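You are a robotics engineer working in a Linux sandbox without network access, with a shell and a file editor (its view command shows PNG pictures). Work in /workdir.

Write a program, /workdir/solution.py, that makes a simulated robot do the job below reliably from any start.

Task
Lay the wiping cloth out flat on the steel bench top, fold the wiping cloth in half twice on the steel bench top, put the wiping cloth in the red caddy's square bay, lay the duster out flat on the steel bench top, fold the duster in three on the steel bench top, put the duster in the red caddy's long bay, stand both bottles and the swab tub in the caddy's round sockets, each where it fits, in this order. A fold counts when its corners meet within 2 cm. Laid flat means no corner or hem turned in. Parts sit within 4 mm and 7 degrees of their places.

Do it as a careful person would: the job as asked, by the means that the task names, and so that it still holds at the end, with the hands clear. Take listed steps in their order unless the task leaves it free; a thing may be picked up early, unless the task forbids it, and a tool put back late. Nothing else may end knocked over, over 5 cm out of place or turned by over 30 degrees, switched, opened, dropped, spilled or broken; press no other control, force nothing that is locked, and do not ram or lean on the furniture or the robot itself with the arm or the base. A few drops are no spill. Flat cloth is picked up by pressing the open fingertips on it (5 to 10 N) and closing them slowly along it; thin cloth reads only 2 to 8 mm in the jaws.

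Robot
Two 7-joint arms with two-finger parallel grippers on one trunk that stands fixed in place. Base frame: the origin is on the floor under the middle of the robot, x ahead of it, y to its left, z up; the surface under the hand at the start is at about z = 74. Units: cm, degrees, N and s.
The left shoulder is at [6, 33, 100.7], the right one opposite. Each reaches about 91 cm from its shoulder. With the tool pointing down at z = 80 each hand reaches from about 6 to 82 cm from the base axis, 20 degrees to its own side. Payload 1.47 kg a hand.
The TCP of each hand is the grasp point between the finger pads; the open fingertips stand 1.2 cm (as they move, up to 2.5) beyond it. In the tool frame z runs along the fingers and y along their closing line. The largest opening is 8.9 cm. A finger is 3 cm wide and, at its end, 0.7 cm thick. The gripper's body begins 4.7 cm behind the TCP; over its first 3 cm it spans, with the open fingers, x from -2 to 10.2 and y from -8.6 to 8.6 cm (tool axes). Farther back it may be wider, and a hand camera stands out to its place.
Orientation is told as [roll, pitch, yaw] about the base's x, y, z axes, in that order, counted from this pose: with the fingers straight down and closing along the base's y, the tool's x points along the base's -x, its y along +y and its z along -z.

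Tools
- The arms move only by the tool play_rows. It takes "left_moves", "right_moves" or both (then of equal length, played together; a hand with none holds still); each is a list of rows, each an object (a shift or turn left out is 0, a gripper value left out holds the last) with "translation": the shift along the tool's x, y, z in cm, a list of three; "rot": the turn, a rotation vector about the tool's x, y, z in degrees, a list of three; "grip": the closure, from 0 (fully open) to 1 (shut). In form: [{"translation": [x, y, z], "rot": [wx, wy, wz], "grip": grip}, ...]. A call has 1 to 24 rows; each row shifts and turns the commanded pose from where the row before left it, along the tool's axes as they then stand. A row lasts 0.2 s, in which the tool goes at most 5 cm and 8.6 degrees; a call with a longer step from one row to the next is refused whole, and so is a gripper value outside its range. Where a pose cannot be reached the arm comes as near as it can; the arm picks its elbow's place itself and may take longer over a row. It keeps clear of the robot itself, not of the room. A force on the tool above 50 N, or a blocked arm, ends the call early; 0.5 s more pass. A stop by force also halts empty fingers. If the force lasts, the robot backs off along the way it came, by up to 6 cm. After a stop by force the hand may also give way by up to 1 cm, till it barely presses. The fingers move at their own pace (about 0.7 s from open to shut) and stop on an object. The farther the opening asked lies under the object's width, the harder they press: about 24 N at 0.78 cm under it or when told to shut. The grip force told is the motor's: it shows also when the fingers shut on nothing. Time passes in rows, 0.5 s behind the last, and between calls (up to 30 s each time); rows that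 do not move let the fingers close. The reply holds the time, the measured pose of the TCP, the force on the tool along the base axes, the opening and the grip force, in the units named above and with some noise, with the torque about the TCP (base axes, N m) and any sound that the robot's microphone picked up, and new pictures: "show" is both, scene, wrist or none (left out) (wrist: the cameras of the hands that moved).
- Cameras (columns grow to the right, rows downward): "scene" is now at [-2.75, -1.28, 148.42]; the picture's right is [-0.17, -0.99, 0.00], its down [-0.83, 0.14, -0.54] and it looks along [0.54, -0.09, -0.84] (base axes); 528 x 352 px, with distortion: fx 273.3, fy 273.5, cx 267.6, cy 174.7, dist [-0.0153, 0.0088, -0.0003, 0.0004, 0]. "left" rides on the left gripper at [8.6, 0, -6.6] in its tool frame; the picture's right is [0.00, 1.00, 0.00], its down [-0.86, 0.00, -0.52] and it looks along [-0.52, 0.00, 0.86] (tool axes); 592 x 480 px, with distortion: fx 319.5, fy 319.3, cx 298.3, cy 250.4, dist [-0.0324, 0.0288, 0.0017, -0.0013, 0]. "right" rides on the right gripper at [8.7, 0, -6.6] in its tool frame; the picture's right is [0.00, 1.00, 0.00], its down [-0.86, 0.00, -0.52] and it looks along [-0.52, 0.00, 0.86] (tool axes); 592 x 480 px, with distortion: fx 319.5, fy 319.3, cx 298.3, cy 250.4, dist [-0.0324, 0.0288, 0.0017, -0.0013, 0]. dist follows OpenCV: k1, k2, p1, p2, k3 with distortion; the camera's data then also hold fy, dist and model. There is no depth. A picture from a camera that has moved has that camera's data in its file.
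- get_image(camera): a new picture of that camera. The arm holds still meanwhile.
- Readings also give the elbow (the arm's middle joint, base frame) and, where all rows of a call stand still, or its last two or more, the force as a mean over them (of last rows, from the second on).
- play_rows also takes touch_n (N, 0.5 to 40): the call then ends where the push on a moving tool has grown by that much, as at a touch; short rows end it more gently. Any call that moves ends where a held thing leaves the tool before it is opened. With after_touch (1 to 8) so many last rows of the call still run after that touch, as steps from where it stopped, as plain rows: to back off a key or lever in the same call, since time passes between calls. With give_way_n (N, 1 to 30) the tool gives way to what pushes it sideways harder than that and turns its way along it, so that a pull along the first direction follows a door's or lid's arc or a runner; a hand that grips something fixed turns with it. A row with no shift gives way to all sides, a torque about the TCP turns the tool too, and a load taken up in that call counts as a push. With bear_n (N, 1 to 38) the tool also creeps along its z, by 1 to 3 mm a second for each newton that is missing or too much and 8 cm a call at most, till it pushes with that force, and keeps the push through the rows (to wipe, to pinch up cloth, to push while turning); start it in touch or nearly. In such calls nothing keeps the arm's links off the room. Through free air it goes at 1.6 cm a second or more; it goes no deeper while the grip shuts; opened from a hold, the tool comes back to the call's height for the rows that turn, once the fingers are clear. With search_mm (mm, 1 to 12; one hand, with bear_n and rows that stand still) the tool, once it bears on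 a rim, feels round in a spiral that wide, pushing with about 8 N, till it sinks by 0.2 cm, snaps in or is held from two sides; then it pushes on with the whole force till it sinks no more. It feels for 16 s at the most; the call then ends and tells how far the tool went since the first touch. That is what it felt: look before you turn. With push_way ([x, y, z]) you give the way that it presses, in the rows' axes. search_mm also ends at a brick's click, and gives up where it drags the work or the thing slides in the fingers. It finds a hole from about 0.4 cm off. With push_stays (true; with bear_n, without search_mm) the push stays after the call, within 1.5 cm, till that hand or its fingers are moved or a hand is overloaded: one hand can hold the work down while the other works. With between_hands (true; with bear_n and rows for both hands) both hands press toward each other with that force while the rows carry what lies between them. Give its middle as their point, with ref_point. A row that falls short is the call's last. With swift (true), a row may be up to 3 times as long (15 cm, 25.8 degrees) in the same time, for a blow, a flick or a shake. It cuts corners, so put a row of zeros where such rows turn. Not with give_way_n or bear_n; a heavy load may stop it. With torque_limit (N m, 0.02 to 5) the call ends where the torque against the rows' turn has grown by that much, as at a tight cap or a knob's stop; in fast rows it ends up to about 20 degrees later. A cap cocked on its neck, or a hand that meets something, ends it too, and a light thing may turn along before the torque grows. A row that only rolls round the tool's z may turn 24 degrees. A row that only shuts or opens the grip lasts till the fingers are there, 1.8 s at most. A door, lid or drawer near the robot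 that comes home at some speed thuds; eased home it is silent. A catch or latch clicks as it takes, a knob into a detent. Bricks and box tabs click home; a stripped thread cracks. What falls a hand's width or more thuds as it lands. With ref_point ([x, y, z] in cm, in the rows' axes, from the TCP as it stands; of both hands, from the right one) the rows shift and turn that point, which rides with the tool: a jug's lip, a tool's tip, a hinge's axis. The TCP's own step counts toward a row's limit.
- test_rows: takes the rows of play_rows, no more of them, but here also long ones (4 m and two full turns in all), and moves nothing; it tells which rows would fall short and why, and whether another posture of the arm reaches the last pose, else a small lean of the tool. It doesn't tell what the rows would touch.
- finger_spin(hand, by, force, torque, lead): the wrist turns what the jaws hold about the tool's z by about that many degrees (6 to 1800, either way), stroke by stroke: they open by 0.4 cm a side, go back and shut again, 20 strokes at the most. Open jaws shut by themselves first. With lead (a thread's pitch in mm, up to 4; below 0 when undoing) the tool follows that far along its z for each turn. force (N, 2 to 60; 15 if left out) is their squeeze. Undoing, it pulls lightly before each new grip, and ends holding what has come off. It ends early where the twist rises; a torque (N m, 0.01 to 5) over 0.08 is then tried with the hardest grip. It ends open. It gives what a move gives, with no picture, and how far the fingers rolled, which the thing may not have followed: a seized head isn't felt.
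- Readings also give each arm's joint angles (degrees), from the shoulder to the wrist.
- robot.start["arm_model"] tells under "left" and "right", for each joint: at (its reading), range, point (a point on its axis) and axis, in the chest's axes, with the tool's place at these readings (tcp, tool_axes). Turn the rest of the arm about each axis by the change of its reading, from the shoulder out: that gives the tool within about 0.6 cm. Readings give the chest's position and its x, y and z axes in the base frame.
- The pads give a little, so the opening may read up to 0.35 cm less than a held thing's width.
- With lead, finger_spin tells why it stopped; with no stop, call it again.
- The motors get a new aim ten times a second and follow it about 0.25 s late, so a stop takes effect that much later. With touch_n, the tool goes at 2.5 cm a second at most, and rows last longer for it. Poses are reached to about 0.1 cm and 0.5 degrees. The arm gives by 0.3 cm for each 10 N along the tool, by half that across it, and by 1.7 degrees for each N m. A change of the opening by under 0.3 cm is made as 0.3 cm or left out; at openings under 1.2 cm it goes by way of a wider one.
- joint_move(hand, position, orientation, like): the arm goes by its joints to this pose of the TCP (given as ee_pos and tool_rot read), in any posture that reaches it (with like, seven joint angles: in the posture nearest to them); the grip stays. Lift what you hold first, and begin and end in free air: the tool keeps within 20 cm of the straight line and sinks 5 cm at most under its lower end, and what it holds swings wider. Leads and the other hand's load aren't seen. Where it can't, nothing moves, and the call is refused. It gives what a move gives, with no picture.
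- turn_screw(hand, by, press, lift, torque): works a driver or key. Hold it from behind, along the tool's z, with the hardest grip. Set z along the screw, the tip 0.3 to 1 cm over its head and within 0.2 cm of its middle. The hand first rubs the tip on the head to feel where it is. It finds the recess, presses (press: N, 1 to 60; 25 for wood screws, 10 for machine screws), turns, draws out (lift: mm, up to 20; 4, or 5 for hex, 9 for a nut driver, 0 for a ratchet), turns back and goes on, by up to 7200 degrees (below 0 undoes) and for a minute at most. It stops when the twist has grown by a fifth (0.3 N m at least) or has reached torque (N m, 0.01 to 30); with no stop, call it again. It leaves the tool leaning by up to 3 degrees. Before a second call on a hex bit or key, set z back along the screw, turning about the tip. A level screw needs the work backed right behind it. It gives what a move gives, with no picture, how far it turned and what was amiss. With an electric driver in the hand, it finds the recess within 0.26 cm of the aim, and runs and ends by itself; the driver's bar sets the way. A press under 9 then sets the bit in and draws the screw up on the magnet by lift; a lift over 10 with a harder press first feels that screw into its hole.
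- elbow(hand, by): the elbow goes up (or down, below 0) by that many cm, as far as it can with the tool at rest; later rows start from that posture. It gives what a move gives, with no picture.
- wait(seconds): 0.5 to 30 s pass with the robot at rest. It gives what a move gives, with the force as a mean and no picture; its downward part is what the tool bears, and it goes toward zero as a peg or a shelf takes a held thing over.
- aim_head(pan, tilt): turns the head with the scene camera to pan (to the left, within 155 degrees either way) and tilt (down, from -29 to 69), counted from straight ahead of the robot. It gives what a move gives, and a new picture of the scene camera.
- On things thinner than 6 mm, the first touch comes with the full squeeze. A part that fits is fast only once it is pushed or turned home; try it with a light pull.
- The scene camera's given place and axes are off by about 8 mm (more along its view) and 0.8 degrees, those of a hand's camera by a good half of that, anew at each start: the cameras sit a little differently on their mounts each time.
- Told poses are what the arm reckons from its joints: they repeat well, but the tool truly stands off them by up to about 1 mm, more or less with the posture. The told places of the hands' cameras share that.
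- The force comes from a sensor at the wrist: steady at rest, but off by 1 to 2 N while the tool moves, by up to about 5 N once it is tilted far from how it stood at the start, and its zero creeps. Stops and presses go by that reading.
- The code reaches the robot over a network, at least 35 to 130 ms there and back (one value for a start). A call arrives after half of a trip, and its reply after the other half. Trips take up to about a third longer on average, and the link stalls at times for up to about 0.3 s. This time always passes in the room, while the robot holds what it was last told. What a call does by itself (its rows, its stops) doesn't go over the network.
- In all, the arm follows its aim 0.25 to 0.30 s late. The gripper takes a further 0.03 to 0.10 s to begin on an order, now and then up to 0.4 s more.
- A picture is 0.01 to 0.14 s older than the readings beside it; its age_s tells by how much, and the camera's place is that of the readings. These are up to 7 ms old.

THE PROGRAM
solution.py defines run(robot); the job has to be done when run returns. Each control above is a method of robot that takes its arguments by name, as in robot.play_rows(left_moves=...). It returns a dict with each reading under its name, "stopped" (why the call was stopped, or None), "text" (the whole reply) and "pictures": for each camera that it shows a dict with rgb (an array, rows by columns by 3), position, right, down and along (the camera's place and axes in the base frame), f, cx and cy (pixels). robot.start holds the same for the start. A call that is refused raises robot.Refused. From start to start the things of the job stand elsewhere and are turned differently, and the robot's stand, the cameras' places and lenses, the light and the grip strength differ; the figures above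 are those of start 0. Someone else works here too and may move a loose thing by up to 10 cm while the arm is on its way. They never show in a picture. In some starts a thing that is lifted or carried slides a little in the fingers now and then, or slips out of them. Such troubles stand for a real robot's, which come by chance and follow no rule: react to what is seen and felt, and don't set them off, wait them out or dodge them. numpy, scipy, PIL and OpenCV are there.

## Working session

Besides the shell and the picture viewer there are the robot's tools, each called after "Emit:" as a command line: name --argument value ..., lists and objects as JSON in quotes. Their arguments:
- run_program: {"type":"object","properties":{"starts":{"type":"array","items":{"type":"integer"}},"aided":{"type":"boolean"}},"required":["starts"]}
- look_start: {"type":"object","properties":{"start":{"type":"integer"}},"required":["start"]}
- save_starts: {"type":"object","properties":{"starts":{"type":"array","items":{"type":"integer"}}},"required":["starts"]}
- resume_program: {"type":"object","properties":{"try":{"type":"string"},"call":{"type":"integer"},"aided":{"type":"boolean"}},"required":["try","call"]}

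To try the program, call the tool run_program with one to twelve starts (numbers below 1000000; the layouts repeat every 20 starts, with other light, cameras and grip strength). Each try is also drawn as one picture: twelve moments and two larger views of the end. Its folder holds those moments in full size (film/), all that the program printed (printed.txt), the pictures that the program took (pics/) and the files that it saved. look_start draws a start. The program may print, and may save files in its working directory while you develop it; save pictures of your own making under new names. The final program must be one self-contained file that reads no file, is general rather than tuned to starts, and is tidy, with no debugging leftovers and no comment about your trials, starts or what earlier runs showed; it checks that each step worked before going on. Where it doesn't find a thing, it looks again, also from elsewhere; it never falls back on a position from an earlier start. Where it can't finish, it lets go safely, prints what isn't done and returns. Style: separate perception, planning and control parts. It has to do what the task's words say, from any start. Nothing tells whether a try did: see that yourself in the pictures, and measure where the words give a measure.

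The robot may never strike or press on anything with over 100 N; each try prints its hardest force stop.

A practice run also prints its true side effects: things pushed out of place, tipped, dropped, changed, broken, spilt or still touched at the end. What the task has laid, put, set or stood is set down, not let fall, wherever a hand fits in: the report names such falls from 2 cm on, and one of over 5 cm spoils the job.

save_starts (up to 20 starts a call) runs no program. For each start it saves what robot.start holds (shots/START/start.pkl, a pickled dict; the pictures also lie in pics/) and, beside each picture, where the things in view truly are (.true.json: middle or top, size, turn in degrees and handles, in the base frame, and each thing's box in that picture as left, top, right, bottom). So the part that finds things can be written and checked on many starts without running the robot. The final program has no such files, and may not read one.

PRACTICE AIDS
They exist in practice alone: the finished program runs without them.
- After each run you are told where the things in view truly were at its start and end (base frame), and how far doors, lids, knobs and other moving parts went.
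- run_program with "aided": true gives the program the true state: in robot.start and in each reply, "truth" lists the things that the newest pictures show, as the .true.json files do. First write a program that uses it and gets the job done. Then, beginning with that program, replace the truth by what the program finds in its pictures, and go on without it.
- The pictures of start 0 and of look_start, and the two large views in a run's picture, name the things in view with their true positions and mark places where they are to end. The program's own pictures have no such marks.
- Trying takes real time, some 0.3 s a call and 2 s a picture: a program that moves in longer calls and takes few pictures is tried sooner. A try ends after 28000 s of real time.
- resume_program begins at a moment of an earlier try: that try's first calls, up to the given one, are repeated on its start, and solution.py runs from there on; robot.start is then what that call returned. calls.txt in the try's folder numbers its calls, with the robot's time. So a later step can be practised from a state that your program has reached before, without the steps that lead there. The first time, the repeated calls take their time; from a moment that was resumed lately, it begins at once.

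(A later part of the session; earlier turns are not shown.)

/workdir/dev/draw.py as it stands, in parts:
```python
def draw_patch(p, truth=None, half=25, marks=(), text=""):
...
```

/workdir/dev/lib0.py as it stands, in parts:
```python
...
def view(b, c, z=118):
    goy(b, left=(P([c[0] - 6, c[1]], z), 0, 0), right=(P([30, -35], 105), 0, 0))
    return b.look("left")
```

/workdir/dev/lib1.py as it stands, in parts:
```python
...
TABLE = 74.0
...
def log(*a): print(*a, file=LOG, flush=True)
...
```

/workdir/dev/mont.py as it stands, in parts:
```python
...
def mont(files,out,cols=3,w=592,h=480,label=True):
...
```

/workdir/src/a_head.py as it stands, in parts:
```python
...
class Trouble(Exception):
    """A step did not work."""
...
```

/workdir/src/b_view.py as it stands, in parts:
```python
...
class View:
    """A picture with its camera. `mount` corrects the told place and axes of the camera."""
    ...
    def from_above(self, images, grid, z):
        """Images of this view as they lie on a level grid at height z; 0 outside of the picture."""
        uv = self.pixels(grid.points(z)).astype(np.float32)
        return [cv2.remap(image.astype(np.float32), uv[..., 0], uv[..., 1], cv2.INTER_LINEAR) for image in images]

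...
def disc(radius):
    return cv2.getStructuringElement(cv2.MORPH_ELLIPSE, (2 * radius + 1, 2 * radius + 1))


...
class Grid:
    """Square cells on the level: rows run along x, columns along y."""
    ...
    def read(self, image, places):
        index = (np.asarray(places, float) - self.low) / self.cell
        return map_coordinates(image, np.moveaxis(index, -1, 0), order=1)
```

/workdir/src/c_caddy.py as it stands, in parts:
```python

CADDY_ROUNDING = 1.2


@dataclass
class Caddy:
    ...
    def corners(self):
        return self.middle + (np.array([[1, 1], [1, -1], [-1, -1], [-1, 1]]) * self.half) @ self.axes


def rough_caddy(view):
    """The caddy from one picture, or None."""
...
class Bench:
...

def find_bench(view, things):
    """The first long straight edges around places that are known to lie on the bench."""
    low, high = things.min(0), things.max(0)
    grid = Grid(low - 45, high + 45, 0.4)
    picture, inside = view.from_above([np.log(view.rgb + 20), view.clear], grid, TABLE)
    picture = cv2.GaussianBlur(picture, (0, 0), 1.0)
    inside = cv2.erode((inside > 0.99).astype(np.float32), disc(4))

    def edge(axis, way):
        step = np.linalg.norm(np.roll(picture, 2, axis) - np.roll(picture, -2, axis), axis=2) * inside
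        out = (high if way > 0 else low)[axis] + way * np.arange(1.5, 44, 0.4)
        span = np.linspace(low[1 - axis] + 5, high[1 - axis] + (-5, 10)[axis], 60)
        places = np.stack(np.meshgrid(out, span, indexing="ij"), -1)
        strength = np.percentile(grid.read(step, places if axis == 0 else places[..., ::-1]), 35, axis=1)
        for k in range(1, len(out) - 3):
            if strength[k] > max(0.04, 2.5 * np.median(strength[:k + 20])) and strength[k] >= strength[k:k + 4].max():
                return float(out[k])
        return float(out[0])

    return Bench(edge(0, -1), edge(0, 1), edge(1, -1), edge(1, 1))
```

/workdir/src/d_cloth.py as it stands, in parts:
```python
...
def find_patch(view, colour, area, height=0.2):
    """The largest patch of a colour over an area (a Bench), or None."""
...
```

```bash
cd /workdir; cat dev/lib1.py; cat dev/cloth1.py dev/draw.py dev/mont.py dev/last.sh
```

```text
import math, time, pickle
from dataclasses import dataclass, replace
import numpy as np, cv2
from scipy.spatial.transform import Rotation

DOWN = np.diag([-1.0, 1.0, -1.0])
HANDS = ("left", "right")
TABLE = 74.0
LOG = open("log.txt", "w"); T0 = time.time()
def log(*a): print(*a, file=LOG, flush=True)
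def unit(v): v = np.array(v, float); return v / np.linalg.norm(v)
def at(xy, z): return np.array([xy[0], xy[1], z], float)
def heading(v): return math.degrees(math.atan2(v[1], v[0]))
def toward(a): return np.array([math.cos(math.radians(a)), math.sin(math.radians(a))])
def wrap(a, about=0.0, period=360.0): return (a - about + period / 2) % period - period / 2 + about
def tips(w): return float(np.interp(w, [0, 2.2, 4.0, 6.2, 8.9], [2.44, 2.53, 2.44, 2.08, 1.25]))

@dataclass
class Pose:
    pos: np.ndarray
    yaw: float
    lean: np.ndarray = (0.0, 0.0)   # degrees; the way the fingers swing out of the vertical
    gap: float = None
    @property
    def axes(self):
        tilt = Rotation.from_rotvec([self.lean[1], -self.lean[0], 0], degrees=True)
        return (tilt * Rotation.from_euler("z", self.yaw, degrees=True)).as_matrix() @ DOWN
    def blend(self, o, s):
        return Pose(self.pos + s * (o.pos - self.pos), self.yaw + s * (o.yaw - self.yaw), np.array(self.lean) + s * (np.array(o.lean) - self.lean), o.gap)
    @property
    def tip(self): return self.pos + 2.45 * self.axes[:, 2]
    def but(self, **k): return replace(self, **k)
    def by(self, x=0, y=0, z=0): return replace(self, pos=self.pos + [x, y, z])

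def tip_pose(tip, yaw, lean=(0, 0), gap=None):
    p = Pose(np.zeros(3), yaw, np.array(lean, float), gap); p.pos = np.array(tip, float) - 2.45 * p.axes[:, 2]; return p

class Bot:
    def __init__(self, robot):
        self.r = robot; self.s = dict(robot.start); self.n = 0; self.pose = {}
        for h in HANDS: self.read(h)
    def read(self, h):
        sg = 1 if h == "left" else -1; p = self.s[h + "_ee_pos"]
        about = 180 + heading([p[0] - 6, p[1] - 33 * sg]) + sg * self.s[h + "_joint angles"][6]
        R = Rotation.from_euler("xyz", self.s[h + "_tool_rot"], degrees=True).as_matrix()
        z = -R[:, 2]; n = math.hypot(z[0], z[1])
        lean = z[:2] / max(n, 1e-9) * math.degrees(math.atan2(n, -z[2]))
        Z = Rotation.from_rotvec([lean[1], -lean[0], 0], degrees=True).as_matrix().T @ R
        self.pose[h] = Pose(np.array(self.s[h + "_ee_pos"], float), wrap(heading(Z[:, 0]), about), lean)
    def call(self, name, expect={}, **kw):
        rep = getattr(self.r, name)(**kw)
        self.s.update(rep); self.n += 1
        for h in HANDS: self.read(h)
        extra = [l for l in rep["text"].split("\n") if not l.startswith(("left_", "right_", "time", "chest", "head")) and "joints allow" not in l]
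        if extra and name != "get_image": log("   !", self.n, " | ".join(extra)[:400])
        return rep
    def rows(self, h, poses):
        p, R = self.pose[h].pos, self.pose[h].axes; out = []
        for w in poses:
            Q = w.axes
            row = {"translation": (R.T @ (w.pos - p)).tolist(), "rot": Rotation.from_matrix(R.T @ Q).as_rotvec(degrees=True).tolist()}
            if w.gap is not None: row["grip"] = float(np.clip(1 - w.gap / 8.9, 0, 1))
            out.append(row); p, R = w.pos, Q
        return out
    def go(self, step=4.2, turn=7.5, kw={}, **t):
        t = {h: (v if isinstance(v, list) else [v]) for h, v in t.items()}
        cur = {h: self.pose[h] for h in t}; paths = {h: [] for h in t}
        for k in range(len(next(iter(t.values())))):
            n = 1
            for h in t:
                a, b = cur[h], t[h][k]
                n = max(n, math.ceil(np.linalg.norm(b.pos - a.pos) / step), math.ceil(math.hypot(b.yaw - a.yaw, *(np.array(b.lean) - a.lean)) / turn))
            for h in t:
                paths[h] += [cur[h].blend(t[h][k], i / n) for i in range(1, n + 1)]; cur[h] = t[h][k]
        n = len(next(iter(paths.values())))
        for i in range(0, n, 24):
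            part = {h: v[i:i + 24] for h, v in paths.items()}
            rep = self.call("play_rows", expect={h: (v[-1].yaw + self.pose[h].yaw) / 2 for h, v in part.items()}, **{h + "_moves": self.rows(h, v) for h, v in part.items()}, **kw)
            if rep.get("stopped"): return False
            for h, v in part.items():
                if np.linalg.norm(v[-1].pos - self.pose[h].pos) > 0.8 or abs(v[-1].yaw - self.pose[h].yaw) > 2:
                    log("   short", h, v[-1].pos.round(1), round(v[-1].yaw), self.pose[h].pos, round(self.pose[h].yaw)); return False
        return True
    def spin(self, **yaws):
        n = max(1, *[math.ceil(abs(y - self.pose[h].yaw) / 23) for h, y in yaws.items()])
        self.call("play_rows", expect=yaws, **{h + "_moves": [{"rot": [0, 0, -(y - self.pose[h].yaw) / n]}] * n for h, y in yaws.items()})
    def st(self, tag, *hands):
        s = self.s
        for h in hands: log(f"[{self.n}] t={s['time']:.1f} real={time.time()-T0:.0f} {tag} {h}: pos {s[h+'_ee_pos']} yaw {self.pose[h].yaw:.0f} F {s[h+'_wrist_force']} w {s[h+'_grip_width']} gf {s[h+'_finger_force']}")
    def look(self, cam, name=None, tag=""):
        rep = self.call("get_image", camera=cam)
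        for t in rep.get("truth") or []:
            if t["name"] == name: log(f"[{self.n}]    {tag} truth", t["own_corners"], "open", t["lies_open"], "top", t["top_z"])
        return rep
    def truth(self, name): return [t for t in self.s["truth"] if t["name"] == name][0]
    def corners(self, name): return np.array(self.truth(name)["own_corners"])[:, :2]

def pinch(b, spots, w=4.0, force=7, n=5, hover=84, floor=TABLE):
    """spots: hand -> (xy, yaw)"""
    b.go(**{h: [Pose(at(xy, hover), y, gap=w), Pose(at(xy, floor + tips(w) + 0.5), y, gap=w)] for h, (xy, y) in spots.items()})
    g = 1 - w / 8.9
    rows = [{}] * 3 + [{"grip": g + (1 - g) * i / n} for i in range(1, n + 1)]
    b.call("play_rows", bear_n=force, **{h + "_moves": rows for h in spots})
    b.st("pinched", *spots)
def release(b, hands, w=3.5, up=8):
    b.go(step=2.5, **{h: [b.pose[h].but(gap=w)] * 2 + [b.pose[h].by(z=up)] for h in hands})

def nip(b, grabs, w=3.0, force=7, n=4, hover=82, layers=1):
    """grabs: hand -> (xy of the inner finger's face, outward direction, yaw). The inner finger stays."""
    z = TABLE + tips(w) + 0.4 + 0.2 * layers
    b.go(**{h: [Pose(at(p + d * w / 2, hover), y, gap=w), Pose(at(p + d * w / 2, z), y, gap=w)] for h, (p, d, y) in grabs.items()})
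    g = 1 - w / 8.9; rows = {}
    for h, (p, d, y) in grabs.items():
        shift = (b.pose[h].axes.T @ at(-d * (w / 2 - 0.13 * layers) / n, 0)).tolist()
        rows[h + "_moves"] = [{}] * 3 + [{"grip": g + (1 - g) * i / n, "translation": shift} for i in range(1, n + 1)] + [{"grip": 1}] * 2
    b.call("play_rows", bear_n=force, **rows)
    b.st("nipped", *grabs)
def yaw_for(d, about): return wrap(heading(d) - 90, about, 180)
def arc(p, q, top, end, n=8, yaw=None):
    out = []
    for i in range(1, n + 1):
        s = i / n; u = 0.5 - 0.5 * math.cos(math.pi * s); u = 0.5 * (u + s)
        out.append(tip_pose(at(p + (q - p) * u, TABLE + 0.3 + top * math.sin(math.pi * s) * (1 if s < .5 else 1) + end * s), yaw))
    return out

def pin(b, spots, w=3.0, force=7, n=4, hover=82, layers=1, slide=0.0):
    """spots: hand -> Pose with the fingertips' middle in pos[:2]"""
    low = {}
    for h, p in spots.items():
        z = TABLE + 0.4 + 0.2 * layers + 1.5 * math.sin(math.radians(np.linalg.norm(p.lean))) + tips(w) - 2.45
        low[h] = tip_pose(at(p.pos, z), p.yaw, p.lean, w)
    b.go(**{h: [p.by(z=hover - 77), p] for h, p in low.items()})
    g = 1 - w / 8.9; rows = {}
    for h in spots:
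        rows[h + "_moves"] = [{}] * 3 + [{"grip": g + (1 - g) * i / n, "translation": [0, slide / n, 0]} for i in range(1, n + 1)] + [{"grip": 1}] * 2
    b.call("play_rows", bear_n=force, **rows)
    b.st("pinched", *spots)
def lay_path(p, d, hang, yaw, lean=(0, 0), end=0.5, extra=2.0):
    """tips from over the touch-down point to p"""
    s = p - d * (hang + extra)
    return [tip_pose(at(s, TABLE + hang + 1.0), yaw, lean), tip_pose(at(s + d * 4, TABLE + hang - 2), yaw, lean), tip_pose(at(p - d * 1.5, TABLE + end + 1), yaw, lean), tip_pose(at(p, TABLE + end), yaw, lean)]
def gather(b, spots, w, force=7, n=5, layers=1, hover=82):
    """spots: hand -> (Pose with tips' middle xy, world shift of the hand while closing)"""
    low = {}
    for h, (p, sh) in spots.items():
        z = TABLE + 0.4 + 0.2 * layers + 1.2 * math.sin(math.radians(np.linalg.norm(p.lean))) + tips(w) - 2.45
        low[h] = tip_pose(at(p.pos, z), p.yaw, p.lean, w)
    b.go(**{h: [p.by(z=hover - 77), p] for h, p in low.items()})
    g = 1 - w / 8.9; rows = {}
    for h, (p, sh) in spots.items():
        t = (b.pose[h].axes.T @ at(np.array(sh) / n, 0)).tolist()
        rows[h + "_moves"] = [{}] * 3 + [{"grip": g + (1 - g) * i / n, "translation": t} for i in range(1, n + 1)] + [{"grip": 1}] * 3
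    b.call("play_rows", bear_n=force, **rows)
    b.st("pinched", *spots)
def point_pose(p, off, yaw, lean, gap=None):
    q = Pose(np.zeros(3), yaw, np.array(lean, float), gap); q.pos = np.array(p, float) - q.axes @ np.array(off, float); return q

def carry(b, rel, path, step=2.0, turn=6.0):
    """rel: hand -> Pose relative to the middle between the tips; path: tips' middle points"""
    return b.go(step=step, turn=turn, **{h: [r.but(pos=r.pos + p) for p in path] for h, r in rel.items()})
def frame(b, hands):
    m = np.mean([b.pose[h].tip for h in hands], 0)
    return m, {h: Pose(b.pose[h].pos - m, b.pose[h].yaw, b.pose[h].lean) for h in hands}
def spread_open(b, inward, w, up=8):
    o = {h: b.pose[h].by(*(-d * w / 2)).but(gap=w) for h, d in inward.items()}
    b.go(step=2.5, **{h: [b.pose[h].blend(o[h], .5).but(gap=w / 2), o[h], o[h], o[h].by(z=up)] for h in o})

def pair(mid, z, s, half, lean=0, inward=False, gap=None):
    u = toward(s)
    return {"left": tip_pose(at(mid + half * u, z), s + 180, -lean * u, gap), "right": tip_pose(at(mid - half * u, z), s + (180 if inward else 0), lean * u, gap)}
def run_pairs(b, seq, **k): return b.go(**k, **{h: [p[h] for p in seq] for h in HANDS})
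def mid_fold(b, N, mid, s0, half, G, s1, spine, d, w=4.5, force=7, layers=1, lean=0, inward=False, lift=2.5):
    P = pair(mid, 0, s0, half, lean, inward)
    gather(b, {h: (Pose(P[h].tip, P[h].yaw, P[h].lean), (0, 0)) for h in HANDS}, w, force=force, layers=layers); b.look("left", N, "pinched")
    Q = lambda m, z, s=s1: pair(m, TABLE + z, s, half, lean, inward)
    run_pairs(b, [Q(mid, 4, s0)], step=2)
    start = spine - d * (G + 5)
    run_pairs(b, [Q(mid, G + lift, s0), Q(start, G + lift)] + [Q(start, G + lift)] * 6, step=1.5, turn=5); b.st("hung", *HANDS); b.look("scene", N, "hung")
    e = 0.3 * (layers - 1)
    run_pairs(b, [Q(start + d * u, z + e) for u, z in [(0.7, G + 1.2), (2.5, G - .5), (G + 3, 1.5), (G + 5, .8)]], step=1.2); b.look("left", N, "down")
    spread_open(b, {h: d * 0 for h in HANDS}, 3.5)
import sys,pickle,numpy as np,cv2,time,json
sys.path.insert(0,'dev'); from mont import mont
exec(''.join(open(f'src/{n}.py').read() for n in ['a_head','b_view','c_caddy','d_cloth']))
exec(open('dev/draw.py').read())
np.set_printoptions(precision=1,suppress=True,linewidth=200)
ims=[]; worst=0
for s in range(20):
    st=pickle.load(open(f'shots/{s}/start.pkl','rb')); v=View(st['pictures']['scene'],'scene'); T={t['name']:t for t in json.load(open(f'shots/{s}/pics/000_scene.true.json'))['things']}
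    c=rough_caddy(v); bc=np.array(T['steel bench top']['top'][:2]); wide=Bench(15,100,-60,70)
    P=[find_patch(v,k,wide,1) for k in('blue','yellow')]
    if c is None: print(s,'no caddy'); continue
    b=find_bench(v,np.vstack([c.corners()]+[p.outline for p in P if p]))
    print(s,c.middle-T['caddy']['centre'][:2],c.half,np.array([b.near-bc[0]+35,b.far-bc[0]-35,b.right-bc[1]+64,b.left-bc[1]-64]),[p.middle-T[n]['centre'][:2] if p and n in T else None for p,n in zip(P,('wiping cloth','duster'))])
    v=View(st['pictures']['left'],'left')
    for k in ('blue','yellow'):
        p=find_patch(v,k,b)
        if p and p.whole and len(ims)<24: ims.append(draw_patch(p,[t['own_corners'] for t in json.load(open(f'shots/{s}/pics/000_left.true.json'))['things'] if t['name']=={'blue':'wiping cloth','yellow':'duster'}[k]][0],half=17))
mont(ims,'pics/m.png',6,280,280)
def draw_patch(p, truth=None, half=25, marks=(), text=""):
    g = Grid(p.middle - half, p.middle + half, half / 200)
    im = np.clip(p.view.from_above([p.view.rgb], g, TABLE + .2)[0][::-1, ::-1, ::-1] * 1.35, 0, 255).astype(np.uint8).copy()
    px = lambda q: tuple(int(v) for v in (len(im) - 1 - (np.array(q[:2]) - g.low) / g.cell)[::-1])
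    for t in find_tips(p):
        cv2.line(im, px(t.place), px(t.place - 1.5 * t.inward), (0, 0, 255), 1)
        cv2.putText(im, f"{t.quality*100:.0f}", px(t.place - 2.5 * t.inward + [-.5, 1]), 0, .55, (0, 0, 200), 2)
    for i, c in enumerate(truth or []):
        cv2.circle(im, px(c), 4, (0, 255, 0) if c[2] < 74.7 else (255, 0, 255), 1)
    for m in marks: cv2.drawMarker(im, px(m), (255, 255, 255), cv2.MARKER_CROSS, 12, 2)
    cv2.putText(im, text, (3, 16), 0, .55, (0, 0, 0), 2)
    return im
import sys,cv2,numpy as np,glob,os
def mont(files,out,cols=3,w=592,h=480,label=True):
    ims=[]
    for f in files:
        im=cv2.imread(f) if isinstance(f,str) else f
        s=min(w/im.shape[1],h/im.shape[0]); im=cv2.resize(im,None,fx=s,fy=s,interpolation=cv2.INTER_AREA if s<1 else cv2.INTER_CUBIC)
        c=np.zeros((h,w,3),np.uint8); c[:im.shape[0],:im.shape[1]]=im
        if label and isinstance(f,str): cv2.putText(c,'/'.join(f.split('/')[-3::2]).replace('.png','') if '/pics/' in f or '/film/' in f else '/'.join(f.split('/')[-2:]),(4,14),0,0.45,(255,255,255),1)
        ims.append(c)
    while len(ims)%cols: ims.append(np.zeros((h,w,3),np.uint8))
    cv2.imwrite(out,np.vstack([np.hstack(ims[i:i+cols]) for i in range(0,len(ims),cols)]))
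if __name__=='__main__':
    a=sys.argv[1:]; cols=int(a[0]); w=int(a[1]); mont(a[2:],'/workdir/pics/m.png',cols,w,int(w*480/592))
#!/bin/bash
# last.sh cols width n: log and montage of the newest try
cd /workdir; d=$(ls -d runs/* | tail -1); date; echo $d; cut -c1-200 $d/log.txt
n=${3:-$(grep -c truth $d/log.txt)}; cd $d/pics; python3 /workdir/dev/mont.py ${1:-4} ${2:-400} $(ls *.png | tail -$n)
```

```bash
cd /workdir; cat > dev/b2.py <<'EOF'
import sys,pickle,numpy as np,cv2,time,json
sys.path.insert(0,'dev'); from mont import mont
exec(''.join(open(f'src/{n}.py').read() for n in ['a_head','b_view','c_caddy','d_cloth']))
ims=[]
for s in (0,1,2,9,10,11,15,18):
    sh=pickle.load(open(f'runs/012_start{s}/shots.pkl','rb'))
    if s==0: print(type(sh), [type(x) for x in sh][:2], sh[9].keys() if isinstance(sh[9],dict) else [type(q) for q in sh[9]])
    x=sh[9]
    pic=[q for q in x if isinstance(q,dict) and 'rgb' in q][0] if not isinstance(x,dict) else x
    if 'rgb' not in pic: pic=pic['pictures']['scene']
    ims.append(np.ascontiguousarray(np.asarray(pic['rgb'])[...,::-1]))
mont(ims[:6],'pics/m.png',3,528,352)
EOF
python3 dev/b2.py; cat dev/e8.py
```

```text
def run(robot):
    b = Bot(robot); shots = []
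    def shot(cam, tag):
        rep = b.look(cam); shots.append(dict(tag=tag, cam=cam, pic=rep["pictures"][cam], truth=rep["truth"], pose=(b.pose[cam].pos, b.pose[cam].yaw, b.pose[cam].lean) if cam != "scene" else None))
        log(tag, b.s["time"], b.s["left_joint angles"], b.s["right_joint angles"], b.s["right_elbow"])
    bench = np.array(b.truth("steel bench top")["top"][:2]); c = bench + [-15.5, -34.5]
    b.go(right=b.pose["right"].but(pos=at(c + [0, 4], 112)), left=Pose(at([42, max(30, c[1] + 55)], 112), 20))
    b.spin(right=70, left=180); shot("right", "cal"); shot("left", "cloth")
    b.spin(right=180); shot("right", "cal")
    b.go(right=Pose(at(c + [8, 0], 104), 180)); shot("right", "cal")
    b.spin(right=290); b.go(right=Pose(at(c + [0, 2], 112), 290)); shot("right", "cal")
    b.spin(right=180); b.go(right=Pose(at(c + [12, 0], 108), 180, (25, 0))); shot("right", "far180")
    b.go(right=Pose(at(c + [6, 0], 108), 180)); b.spin(right=30)
    b.go(right=Pose(at(c + [14, 4], 104), 30, (15, 0))); shot("right", "far30")
    b.go(right=Pose(at([26, c[1] - 8], 110), 60), left=Pose(at(c + [2, 30], 110), 180, (0, -20))); shot("left", "cal")
    b.go(left=Pose(at(c + [2, 30], 110), 270, (0, -20))); shot("left", "cal")
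    b.go(left=Pose(at([30, 45], 110), 180)); shot("scene", "scene")
    pickle.dump(dict(start=robot.start, shots=shots), open("shots.pkl", "wb"))Traceback (most recent call last):
  File "/workdir/dev/b2.py", line 7, in <module>
    if s==0: print(type(sh), [type(x) for x in sh][:2], sh[9].keys() if isinstance(sh[9],dict) else [type(q) for q in sh[9]])
                                                                                   ~~^^^
KeyError: 9
```

```bash
cd /workdir; cat > dev/b2.py <<'EOF'
import sys,pickle,numpy as np,cv2,time,json
sys.path.insert(0,'dev'); from mont import mont
exec(''.join(open(f'src/{n}.py').read() for n in ['a_head','b_view','c_caddy','d_cloth']))
ims=[]
for s in (0,1,2,9,10,11,15,18):
    sh=pickle.load(open(f'runs/012_start{s}/shots.pkl','rb'))['shots']
    ims.append(np.ascontiguousarray(np.asarray(sh[9]['pic']['rgb'])[...,::-1]))
mont([ims[i] for i in (0,1,2,5,6,7)],'pics/m.png',3,528,352)
EOF
python3 dev/b2.py
```

```text
(no output)
```

View /workdir/pics/m.png

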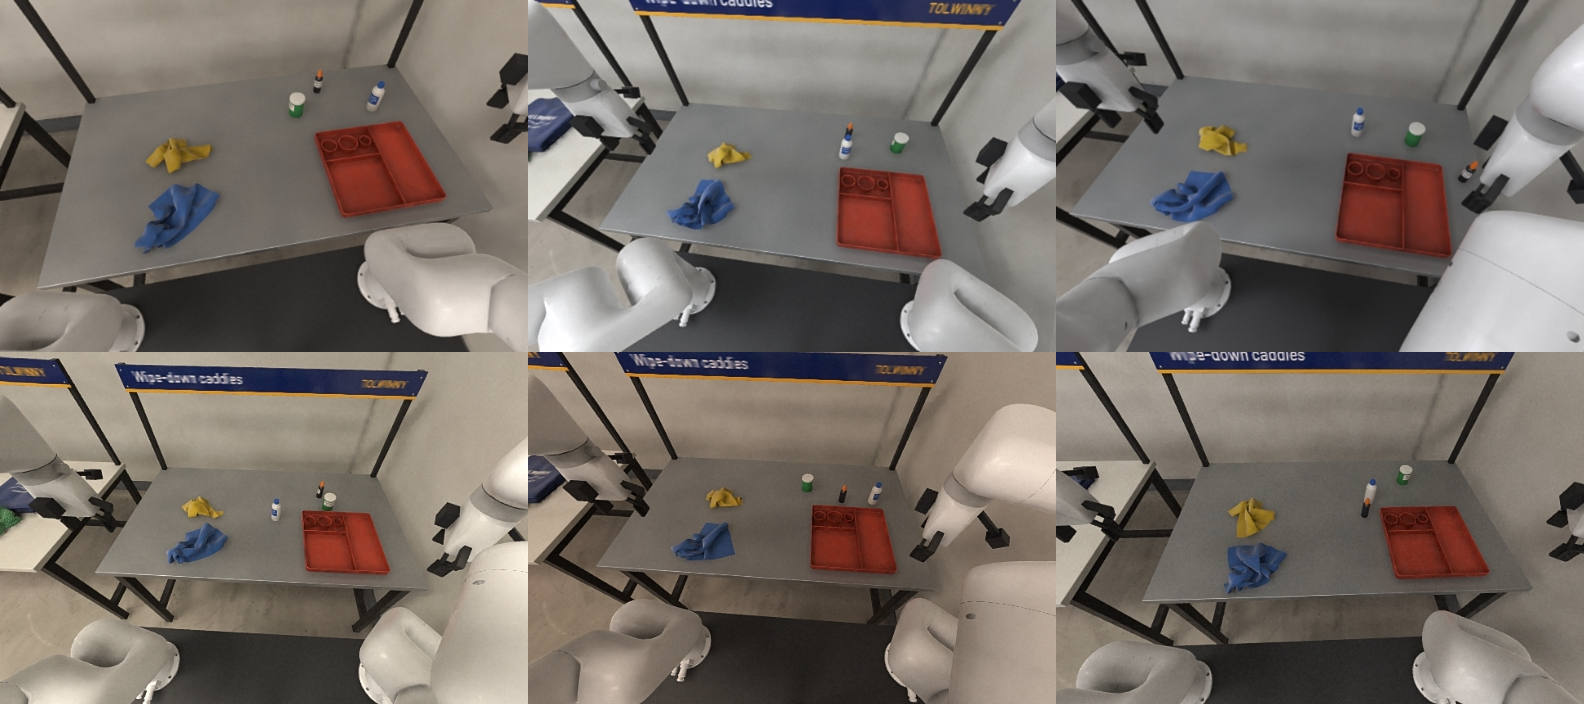

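```bash
cd /workdir; python3 - <<'EOF'
s=open('src/c_caddy.py').read()
i=s.index('def find_bench')
s=s[:i]+'''def find_bench(view, things):
    """The pairs of long straight edges that enclose places which are known to lie on the bench."""
    low, high = things.min(0), things.max(0)
    grid = Grid(high - BENCH_SIZE - 8, low + BENCH_SIZE + 8, 0.4)
    picture, inside = view.from_above([np.log(view.rgb + 20), view.clear], grid, TABLE)
    picture = cv2.GaussianBlur(picture, (0, 0), 1.0)
    inside = cv2.erode((inside > 0.99).astype(np.float32), disc(4))

    def edges(axis):
        step = np.linalg.norm(np.roll(picture, 2, axis) - np.roll(picture, -2, axis), axis=2) * inside
        span = np.linspace(low[1 - axis], high[1 - axis], 80)

        def strength(lines):
            places = np.stack(np.meshgrid(lines, span, indexing="ij"), -1)
            return np.sqrt(np.percentile(grid.read(step, places if axis == 0 else places[..., ::-1]), 40, axis=1))

        starts = np.arange(high[axis] - BENCH_SIZE[axis], low[axis] + 1, 0.4)
        ends = np.max([strength(starts + BENCH_SIZE[axis] + slack) for slack in np.arange(-2, 2.1, 0.5)], axis=0)
        start = float(starts[np.argmax(strength(starts) + ends)])
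        return start, start + float(BENCH_SIZE[axis])

    return Bench(*edges(0), *edges(1))
'''
s=s.replace('CADDY_ROUNDING = 1.2\n','CADDY_ROUNDING = 1.2\nBENCH_SIZE = np.array([70.0, 128.0])\n')
open('src/c_caddy.py','w').write(s)
EOF
cat > dev/cloth1.py <<'EOF'
import sys,pickle,numpy as np,cv2,time,json
sys.path.insert(0,'dev'); from mont import mont
exec(''.join(open(f'src/{n}.py').read() for n in ['a_head','b_view','c_caddy','d_cloth']))
exec(open('dev/draw.py').read())
np.set_printoptions(precision=1,suppress=True,linewidth=200)
ims=[]; worst=0
def one(s,pic,T):
    v=View(pic,'scene')
    c=rough_caddy(v); bc=np.array(T['steel bench top']['top'][:2])
    if c is None: print(s,'no caddy'); return
    b=find_bench(v,np.vstack([c.corners(), c.middle+[0,60]]))
    P=[find_patch(v,k,b,1) for k in('blue','yellow')]
    print(s,c.middle-bc-[-15.5,-34.5],c.half,np.array([b.near-bc[0]+35,b.left-bc[1]-64]),[p.middle-T[n]['centre'][:2] if p and n in T else None for p,n in zip(P,('wiping cloth','duster'))])
    return b
for s in range(20):
    st=pickle.load(open(f'shots/{s}/start.pkl','rb')); T={t['name']:t for t in json.load(open(f'shots/{s}/pics/000_scene.true.json'))['things']}
    b=one(s,st['pictures']['scene'],T)
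    if s in (0,1,2,9,10,11,15,18):
        sh=pickle.load(open(f'runs/012_start{s}/shots.pkl','rb'))['shots']; b=one(f'  {s} away',sh[9]['pic'],T)
    if b is None: continue
    v=View(st['pictures']['left'],'left')
    for k in ('blue','yellow'):
        p=find_patch(v,k,b)
        tr=[t['own_corners'] for t in json.load(open(f'shots/{s}/pics/000_left.true.json'))['things'] if t['name']=={'blue':'wiping cloth','yellow':'duster'}[k]]
        if p and p.whole and len(ims)<24 and tr: ims.append(draw_patch(p,tr[0],half=17))
mont(ims,'pics/m.png',6,280,280)
EOF
python3 dev/cloth1.py
```

```text
0 [0.7 0.7] [16.5 16.8] [-4.  11.4] [array([ 3.1, -1.4]), array([1.1, 0.1])]
  0 away [0.8 0.7] [16.5 16.8] [-0.4 11.4] [array([ 3. , -1.4]), array([1.1, 0.1])]
1 [-1.3  0.6] [16.5 16.7] [-5.3 14.1] [array([-0. , -1.6]), array([-2.6, -0.8])]
  1 away [-1.1  0.8] [16.3 16.5] [-5.5 14.3] [array([-0. , -1.6]), array([-1.8, -0.6])]
2 [-0.6  0.1] [16.8 16.8] [-5.4 11.6] [array([ 4.6, -2.8]), array([0.9, 1.2])]
  2 away [-0.6  0.1] [16.8 16.8] [-5.3 11.6] [array([1.5, 0.2]), array([0.9, 1.2])]
3 [1.4 0.6] [17.4 17.2] [-3.7 11.3] [array([2.4, 0.6]), array([1.4, 2.1])]
4 [-1.2  0.6] [16.6 16.7] [-5.3 11.7] [array([ 0.7, -1.2]), array([-0.8,  0.2])]
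5 [1.2 0.1] [16.6 16.6] [-2.7 12. ] [array([ 4.6, -0.5]), array([ 2.9, -0.9])]
6 [ 0.4 -1.1] [16.9 17.2] [-9.5  9.6] [array([ 2.3, -1.3]), array([ 0.4, -1.9])]
7 [-1.3  0.8] [16.4 16.4] [-4.8 12.3] [array([ 2. , -1.4]), array([ 0.3, -0.9])]
8 [-0.   0.5] [16.9 16.5] [-3.8 11.6] [array([ 2.9, -0.9]), array([ 1.8, -0.5])]
9 [-0.1  0.8] [16.7 16.5] [-4.3 12.3] [array([ 2.8, -0.6]), array([1. , 0.2])]
  9 away [0.1 0.8] [16.4 16.5] [-4.3 12.3] [array([ 2.8, -0.6]), array([0.9, 0.2])]
10 [ 1.4 -1. ] [16.9 17. ] [-8.7 10.1] [array([ 1.8, -1.6]), None]
  10 away [ 1.5 -1. ] [16.9 16.9] [-8.7 10.1] [array([ 1.8, -1.6]), array([ 0.9, -0.1])]
11 [-1.6  1.4] [16.5 16.4] [-20.3  13.3] [array([ 1.1, -1. ]), array([-2.6, -4. ])]
  11 away [-1.5  1.5] [16.6 16.4] [-20.1  13. ] [array([ 1.1, -1. ]), array([-0.7,  0.2])]
12 [1.8 1.9] [16.8 16.6] [-7.6 13. ] [array([3.9, 0. ]), array([3. , 1.3])]
13 [-0.6  0.4] [16.8 16.9] [-5.1 11.5] [array([ 0.7, -0.2]), array([-0.6,  0.7])]
14 [ 0.8 -0.2] [16.7 16.7] [-3.3 10.9] [array([ 2.6, -2.6]), array([ 1.1, -0.9])]
15 [-0.5  2.6] [16.2 16. ] [-13.8  16.5] [array([ 0.9, -1. ]), array([-0.7,  0.2])]
  15 away [-0.5  2.6] [16.2 16. ] [-13.9  16.9] [array([ 0.9, -1. ]), array([-0.6,  1. ])]
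16 [-0.5  0.9] [16.6 16.5] [-10.   12.4] [array([1.5, 0.4]), array([0.5, 1. ])]
17 [-0.5 -1.4] [16.2 16.8] [-9.4  9.7] [array([ 1.8, -3.5]), array([-0. , -2.7])]
18 [-0.9  3.5] [16.3 16.4] [-14.7   3. ] [array([1.9, 2.2]), array([-1.7,  1.9])]
  18 away [-1.   3.5] [16.3 16.3] [-14.6  14.6] [array([1.9, 2.2]), array([-1.7,  1.9])]
19 [-1.1 -0.6] [16.4 16.7] [-9.7 10.5] [array([ 1.8, -1.6]), array([-0.7, -2.7])]
```

View /workdir/pics/m.png

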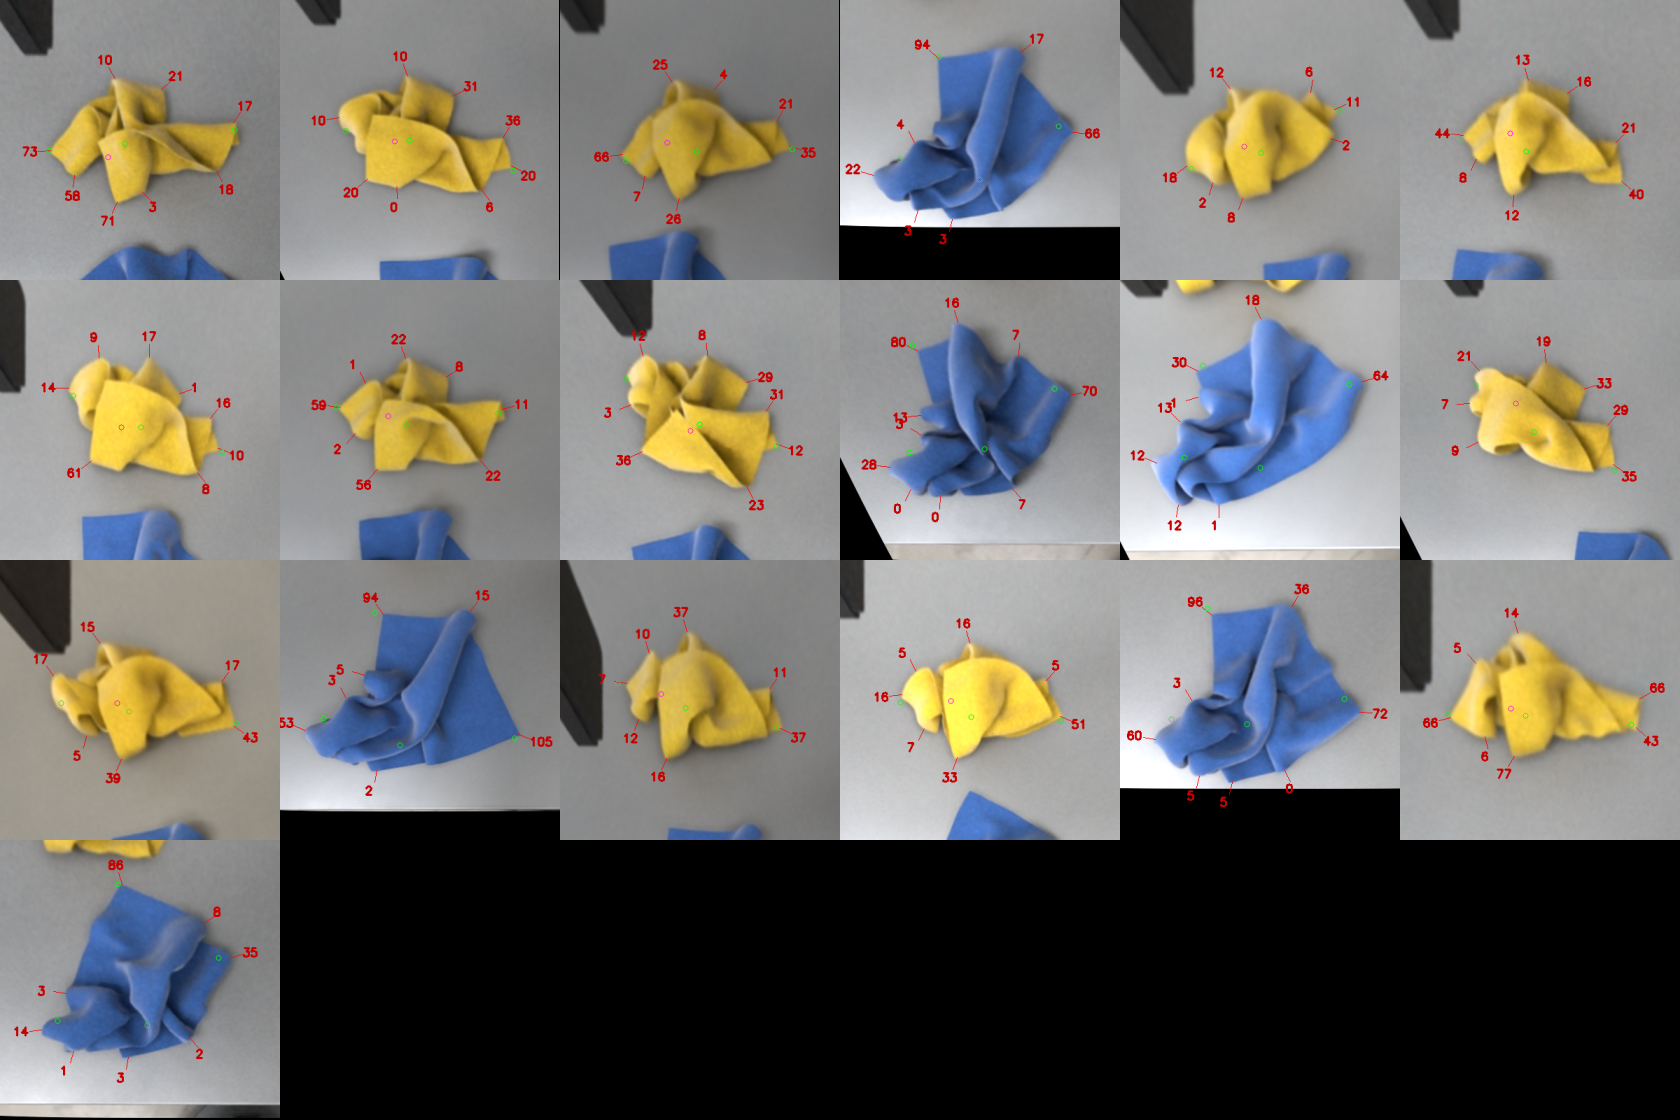

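```bash
cd /workdir; python3 - <<'EOF'
s=open('src/c_caddy.py').read()
i=s.index('def find_bench')
s=s[:i]+'''def find_bench(view, caddy):
    """The bench from the first long straight edges before the caddy and to its left."""
    low, high = caddy.corners().min(0), caddy.corners().max(0)
    grid = Grid(low - [45, 5], high + [45, 125], 0.4)
    picture, inside = view.from_above([np.log(view.rgb + 20), view.clear], grid, TABLE)
    picture = cv2.GaussianBlur(picture, (0, 0), 1.0)
    inside = cv2.erode((inside > 0.99).astype(np.float32), disc(4))

    def first_edge(axis, lines, span):
        step = np.linalg.norm(np.roll(picture, 2, axis) - np.roll(picture, -2, axis), axis=2) * inside
        places = np.stack(np.meshgrid(lines, span, indexing="ij"), -1)
        strength = np.percentile(grid.read(step, places if axis == 0 else places[..., ::-1]), 30, axis=1)
        for k in range(len(lines) - 4):
            if strength[k] > max(0.05, 3 * np.median(strength[:k + 20])) and strength[k] >= strength[k:k + 4].max():
                return float(lines[k])
        raise Trouble("the bench's edges are not in view")

    near = first_edge(0, np.arange(low[0] + 12, low[0] - 40, -0.4), np.linspace(high[1] + 2, high[1] + 50, 80))
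    left = first_edge(1, np.arange(high[1] + 10, high[1] + 120, 0.4), np.linspace(near + 4, near + 60, 80))
    return Bench(near, near + BENCH_SIZE[0], left - BENCH_SIZE[1], left)
'''
s=s.replace('BENCH_SIZE = np.array([70.0, 128.0])','BENCH_SIZE = (70.0, 128.0)')
open('src/c_caddy.py','w').write(s)
s=open('dev/cloth1.py').read()
s=s.replace("b=find_bench(v,np.vstack([c.corners(), c.middle+[0,60]]))","""try: b=find_bench(v,c)
    except Trouble as e: print(s,e); return""")
open('dev/cloth1.py','w').write(s)
EOF
python3 dev/cloth1.py | cut -c1-70
```

```text
0 [0.7 0.7] [16.5 16.8] [ -0.4 -33.3] [array([ 3.8, -3. ]), array([ 1.
  0 away [0.8 0.7] [16.5 16.8] [-0.3  1.5] [array([ 3.1, -1.5]), array
1 [-1.3  0.6] [16.5 16.7] [ -2.2 -40.5] [array([ 0.3, -7.2]), None]
  1 away [-1.1  0.8] [16.3 16.5] [-2.4 -0.6] [array([-0. , -1.6]), arr
2 [-0.6  0.1] [16.8 16.8] [-5.3  2.5] [array([ 4.6, -2.8]), array([0.9
  2 away [-0.6  0.1] [16.8 16.8] [-1.3  3.8] [array([1.5, 0.2]), array
3 [1.4 0.6] [17.4 17.2] [ -1.  -40.3] [array([ 2.3, -5.3]), array([ 1.
4 [-1.2  0.6] [16.6 16.7] [ -1.8 -38.2] [array([ 1.5, -2.8]), array([-
5 [1.2 0.1] [16.6 16.6] [  1.4 -44. ] [array([ 4.9, -5.9]), array([ 2.
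6 [ 0.4 -1.1] [16.9 17.2] [ -1.1 -48.3] [array([ 3.4, -6.8]), array([-
7 [-1.3  0.8] [16.4 16.4] [ -1.1 -34.8] [array([ 2.5, -2.4]), array([ 
8 [-0.   0.5] [16.9 16.5] [  0.3 -38.4] [array([ 3.5, -3.2]), array([ 
9 [-0.1  0.8] [16.7 16.5] [ -0.1 -42.3] [array([ 3.9, -6.9]), array([-
  9 away [0.1 0.8] [16.4 16.5] [ -0.5 -36.4] [array([ 3.6, -3.4]), arr
10 [ 1.4 -1. ] [16.9 17. ] [ -0.7 -37. ] [array([ 2.2, -3.5]), None]
  10 away [ 1.5 -1. ] [16.9 16.9] [ -0.6 -33.8] [array([ 2.1, -2. ]), 
11 [-1.6  1.4] [16.5 16.4] [ -2.2 -43.5] [array([ 2.8, -7.7]), None]
  11 away [-1.5  1.5] [16.6 16.4] [-2.   1.9] [array([ 1.1, -1. ]), ar
12 [1.8 1.9] [16.8 16.6] [  0.9 -40.8] [array([ 4.7, -3.1]), None]
13 [-0.6  0.4] [16.8 16.9] [ -1.8 -33.7] [array([ 0.8, -0.6]), array([
14 [ 0.8 -0.2] [16.7 16.7] [  0.  -39.6] [array([ 3.4, -5.7]), array([
15 [-0.5  2.6] [16.2 16. ] [-1.1  1.5] [array([ 0.9, -1. ]), array([-0
  15 away [-0.5  2.6] [16.2 16. ] [-1.4  1.4] [array([ 0.9, -1. ]), ar
16 [-0.5  0.9] [16.6 16.5] [ -1.6 -38.7] [array([ 2.2, -1.3]), array([
17 [-0.5 -1.4] [16.2 16.8] [ -1.  -37.7] [array([ 1.8, -3.7]), array([
18 [-0.9  3.5] [16.3 16.4] [ -1.4 -37.4] [array([ 2.4, -3.7]), None]
  18 away [-1.   3.5] [16.3 16.3] [ -1.5 -30.2] [array([1.8, 0.1]), ar
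19 [-1.1 -0.6] [16.4 16.7] [ -1.  -43.8] [array([ 2.3, -5.2]), None]
```

```bash
cd /workdir; python3 - <<'EOF'
s=open('src/c_caddy.py').read()
s=s.replace("[np.log(view.rgb + 20), view.clear], grid, TABLE)","[np.log(view.rgb + 20), view.clear & (view.purity < 0.3)], grid, TABLE)")
s=s.replace("cv2.erode((inside > 0.99).astype(np.float32), disc(4))","cv2.erode((inside > 0.99).astype(np.float32), disc(6))")
s=s.replace("places[..., ::-1]), 30, axis=1)","places[..., ::-1]), 35, axis=1)")
open('src/c_caddy.py','w').write(s)
EOF
python3 dev/cloth1.py | cut -c1-55
```

```text
0 [0.7 0.7] [16.5 16.8] [-0.4  1.5] [array([ 3.1, -1.4]
  0 away [0.8 0.7] [16.5 16.8] [-0.3  1.5] [array([ 3.1
1 [-1.3  0.6] [16.5 16.7] [-2.2 -0.5] [array([-0. , -1.
  1 away [-1.1  0.8] [16.3 16.5] [-2.4 -0.6] [array([-0
2 [-0.6  0.1] [16.8 16.8] [-5.3  2.5] [array([ 4.6, -2.
  2 away [-0.6  0.1] [16.8 16.8] [-1.3  3.8] [array([1.
3 [1.4 0.6] [17.4 17.2] [-0.6  3.7] [array([2.4, 0.6]),
4 [-1.2  0.6] [16.6 16.7] [-1.8  1. ] [array([ 0.7, -1.
5 [1.2 0.1] [16.6 16.6] [1.4 0. ] [array([ 4.6, -0.5]),
6 [ 0.4 -1.1] [16.9 17.2] [-1.1  0.1] [array([ 2.3, -1.
7 [-1.3  0.8] [16.4 16.4] [-0.7 -0. ] [array([ 2. , -1.
8 [-0.   0.5] [16.9 16.5] [0.3 1.6] [array([ 2.9, -0.8]
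9 [-0.1  0.8] [16.7 16.5] [-0.1  1.7] [array([ 2.8, -0.
  9 away [0.1 0.8] [16.4 16.5] [-0.5  1.6] [array([ 2.8
10 [ 1.4 -1. ] [16.9 17. ] [-0.7 -0.2] [array([ 1.8, -1
  10 away [ 1.5 -1. ] [16.9 16.9] [-0.6 -0.2] [array([ 
11 [-1.6  1.4] [16.5 16.4] [-2.2  1.7] [array([ 1.1, -1
  11 away [-1.5  1.5] [16.6 16.4] [-2.   1.9] [array([ 
12 [1.8 1.9] [16.8 16.6] [0.9 3.2] [array([3.9, 0. ]), 
13 [-0.6  0.4] [16.8 16.9] [-1.8  1.9] [array([ 0.7, -0
14 [ 0.8 -0.2] [16.7 16.7] [ 0.  -0.4] [array([ 2.6, -2
15 [-0.5  2.6] [16.2 16. ] [-1.1  1.5] [array([ 0.9, -1
  15 away [-0.5  2.6] [16.2 16. ] [-1.4  1.4] [array([ 
16 [-0.5  0.9] [16.6 16.5] [-1.6  2.5] [array([1.5, 0.4
17 [-0.5 -1.4] [16.2 16.8] [-1.  -2.1] [array([ 1.8, -3
18 [-0.9  3.5] [16.3 16.4] [-1.4  3.4] [array([1.9, 2.2
  18 away [-1.   3.5] [16.3 16.3] [-1.5  3.4] [array([1
19 [-1.1 -0.6] [16.4 16.7] [-1.4 -0.6] [array([ 1.8, -1
```

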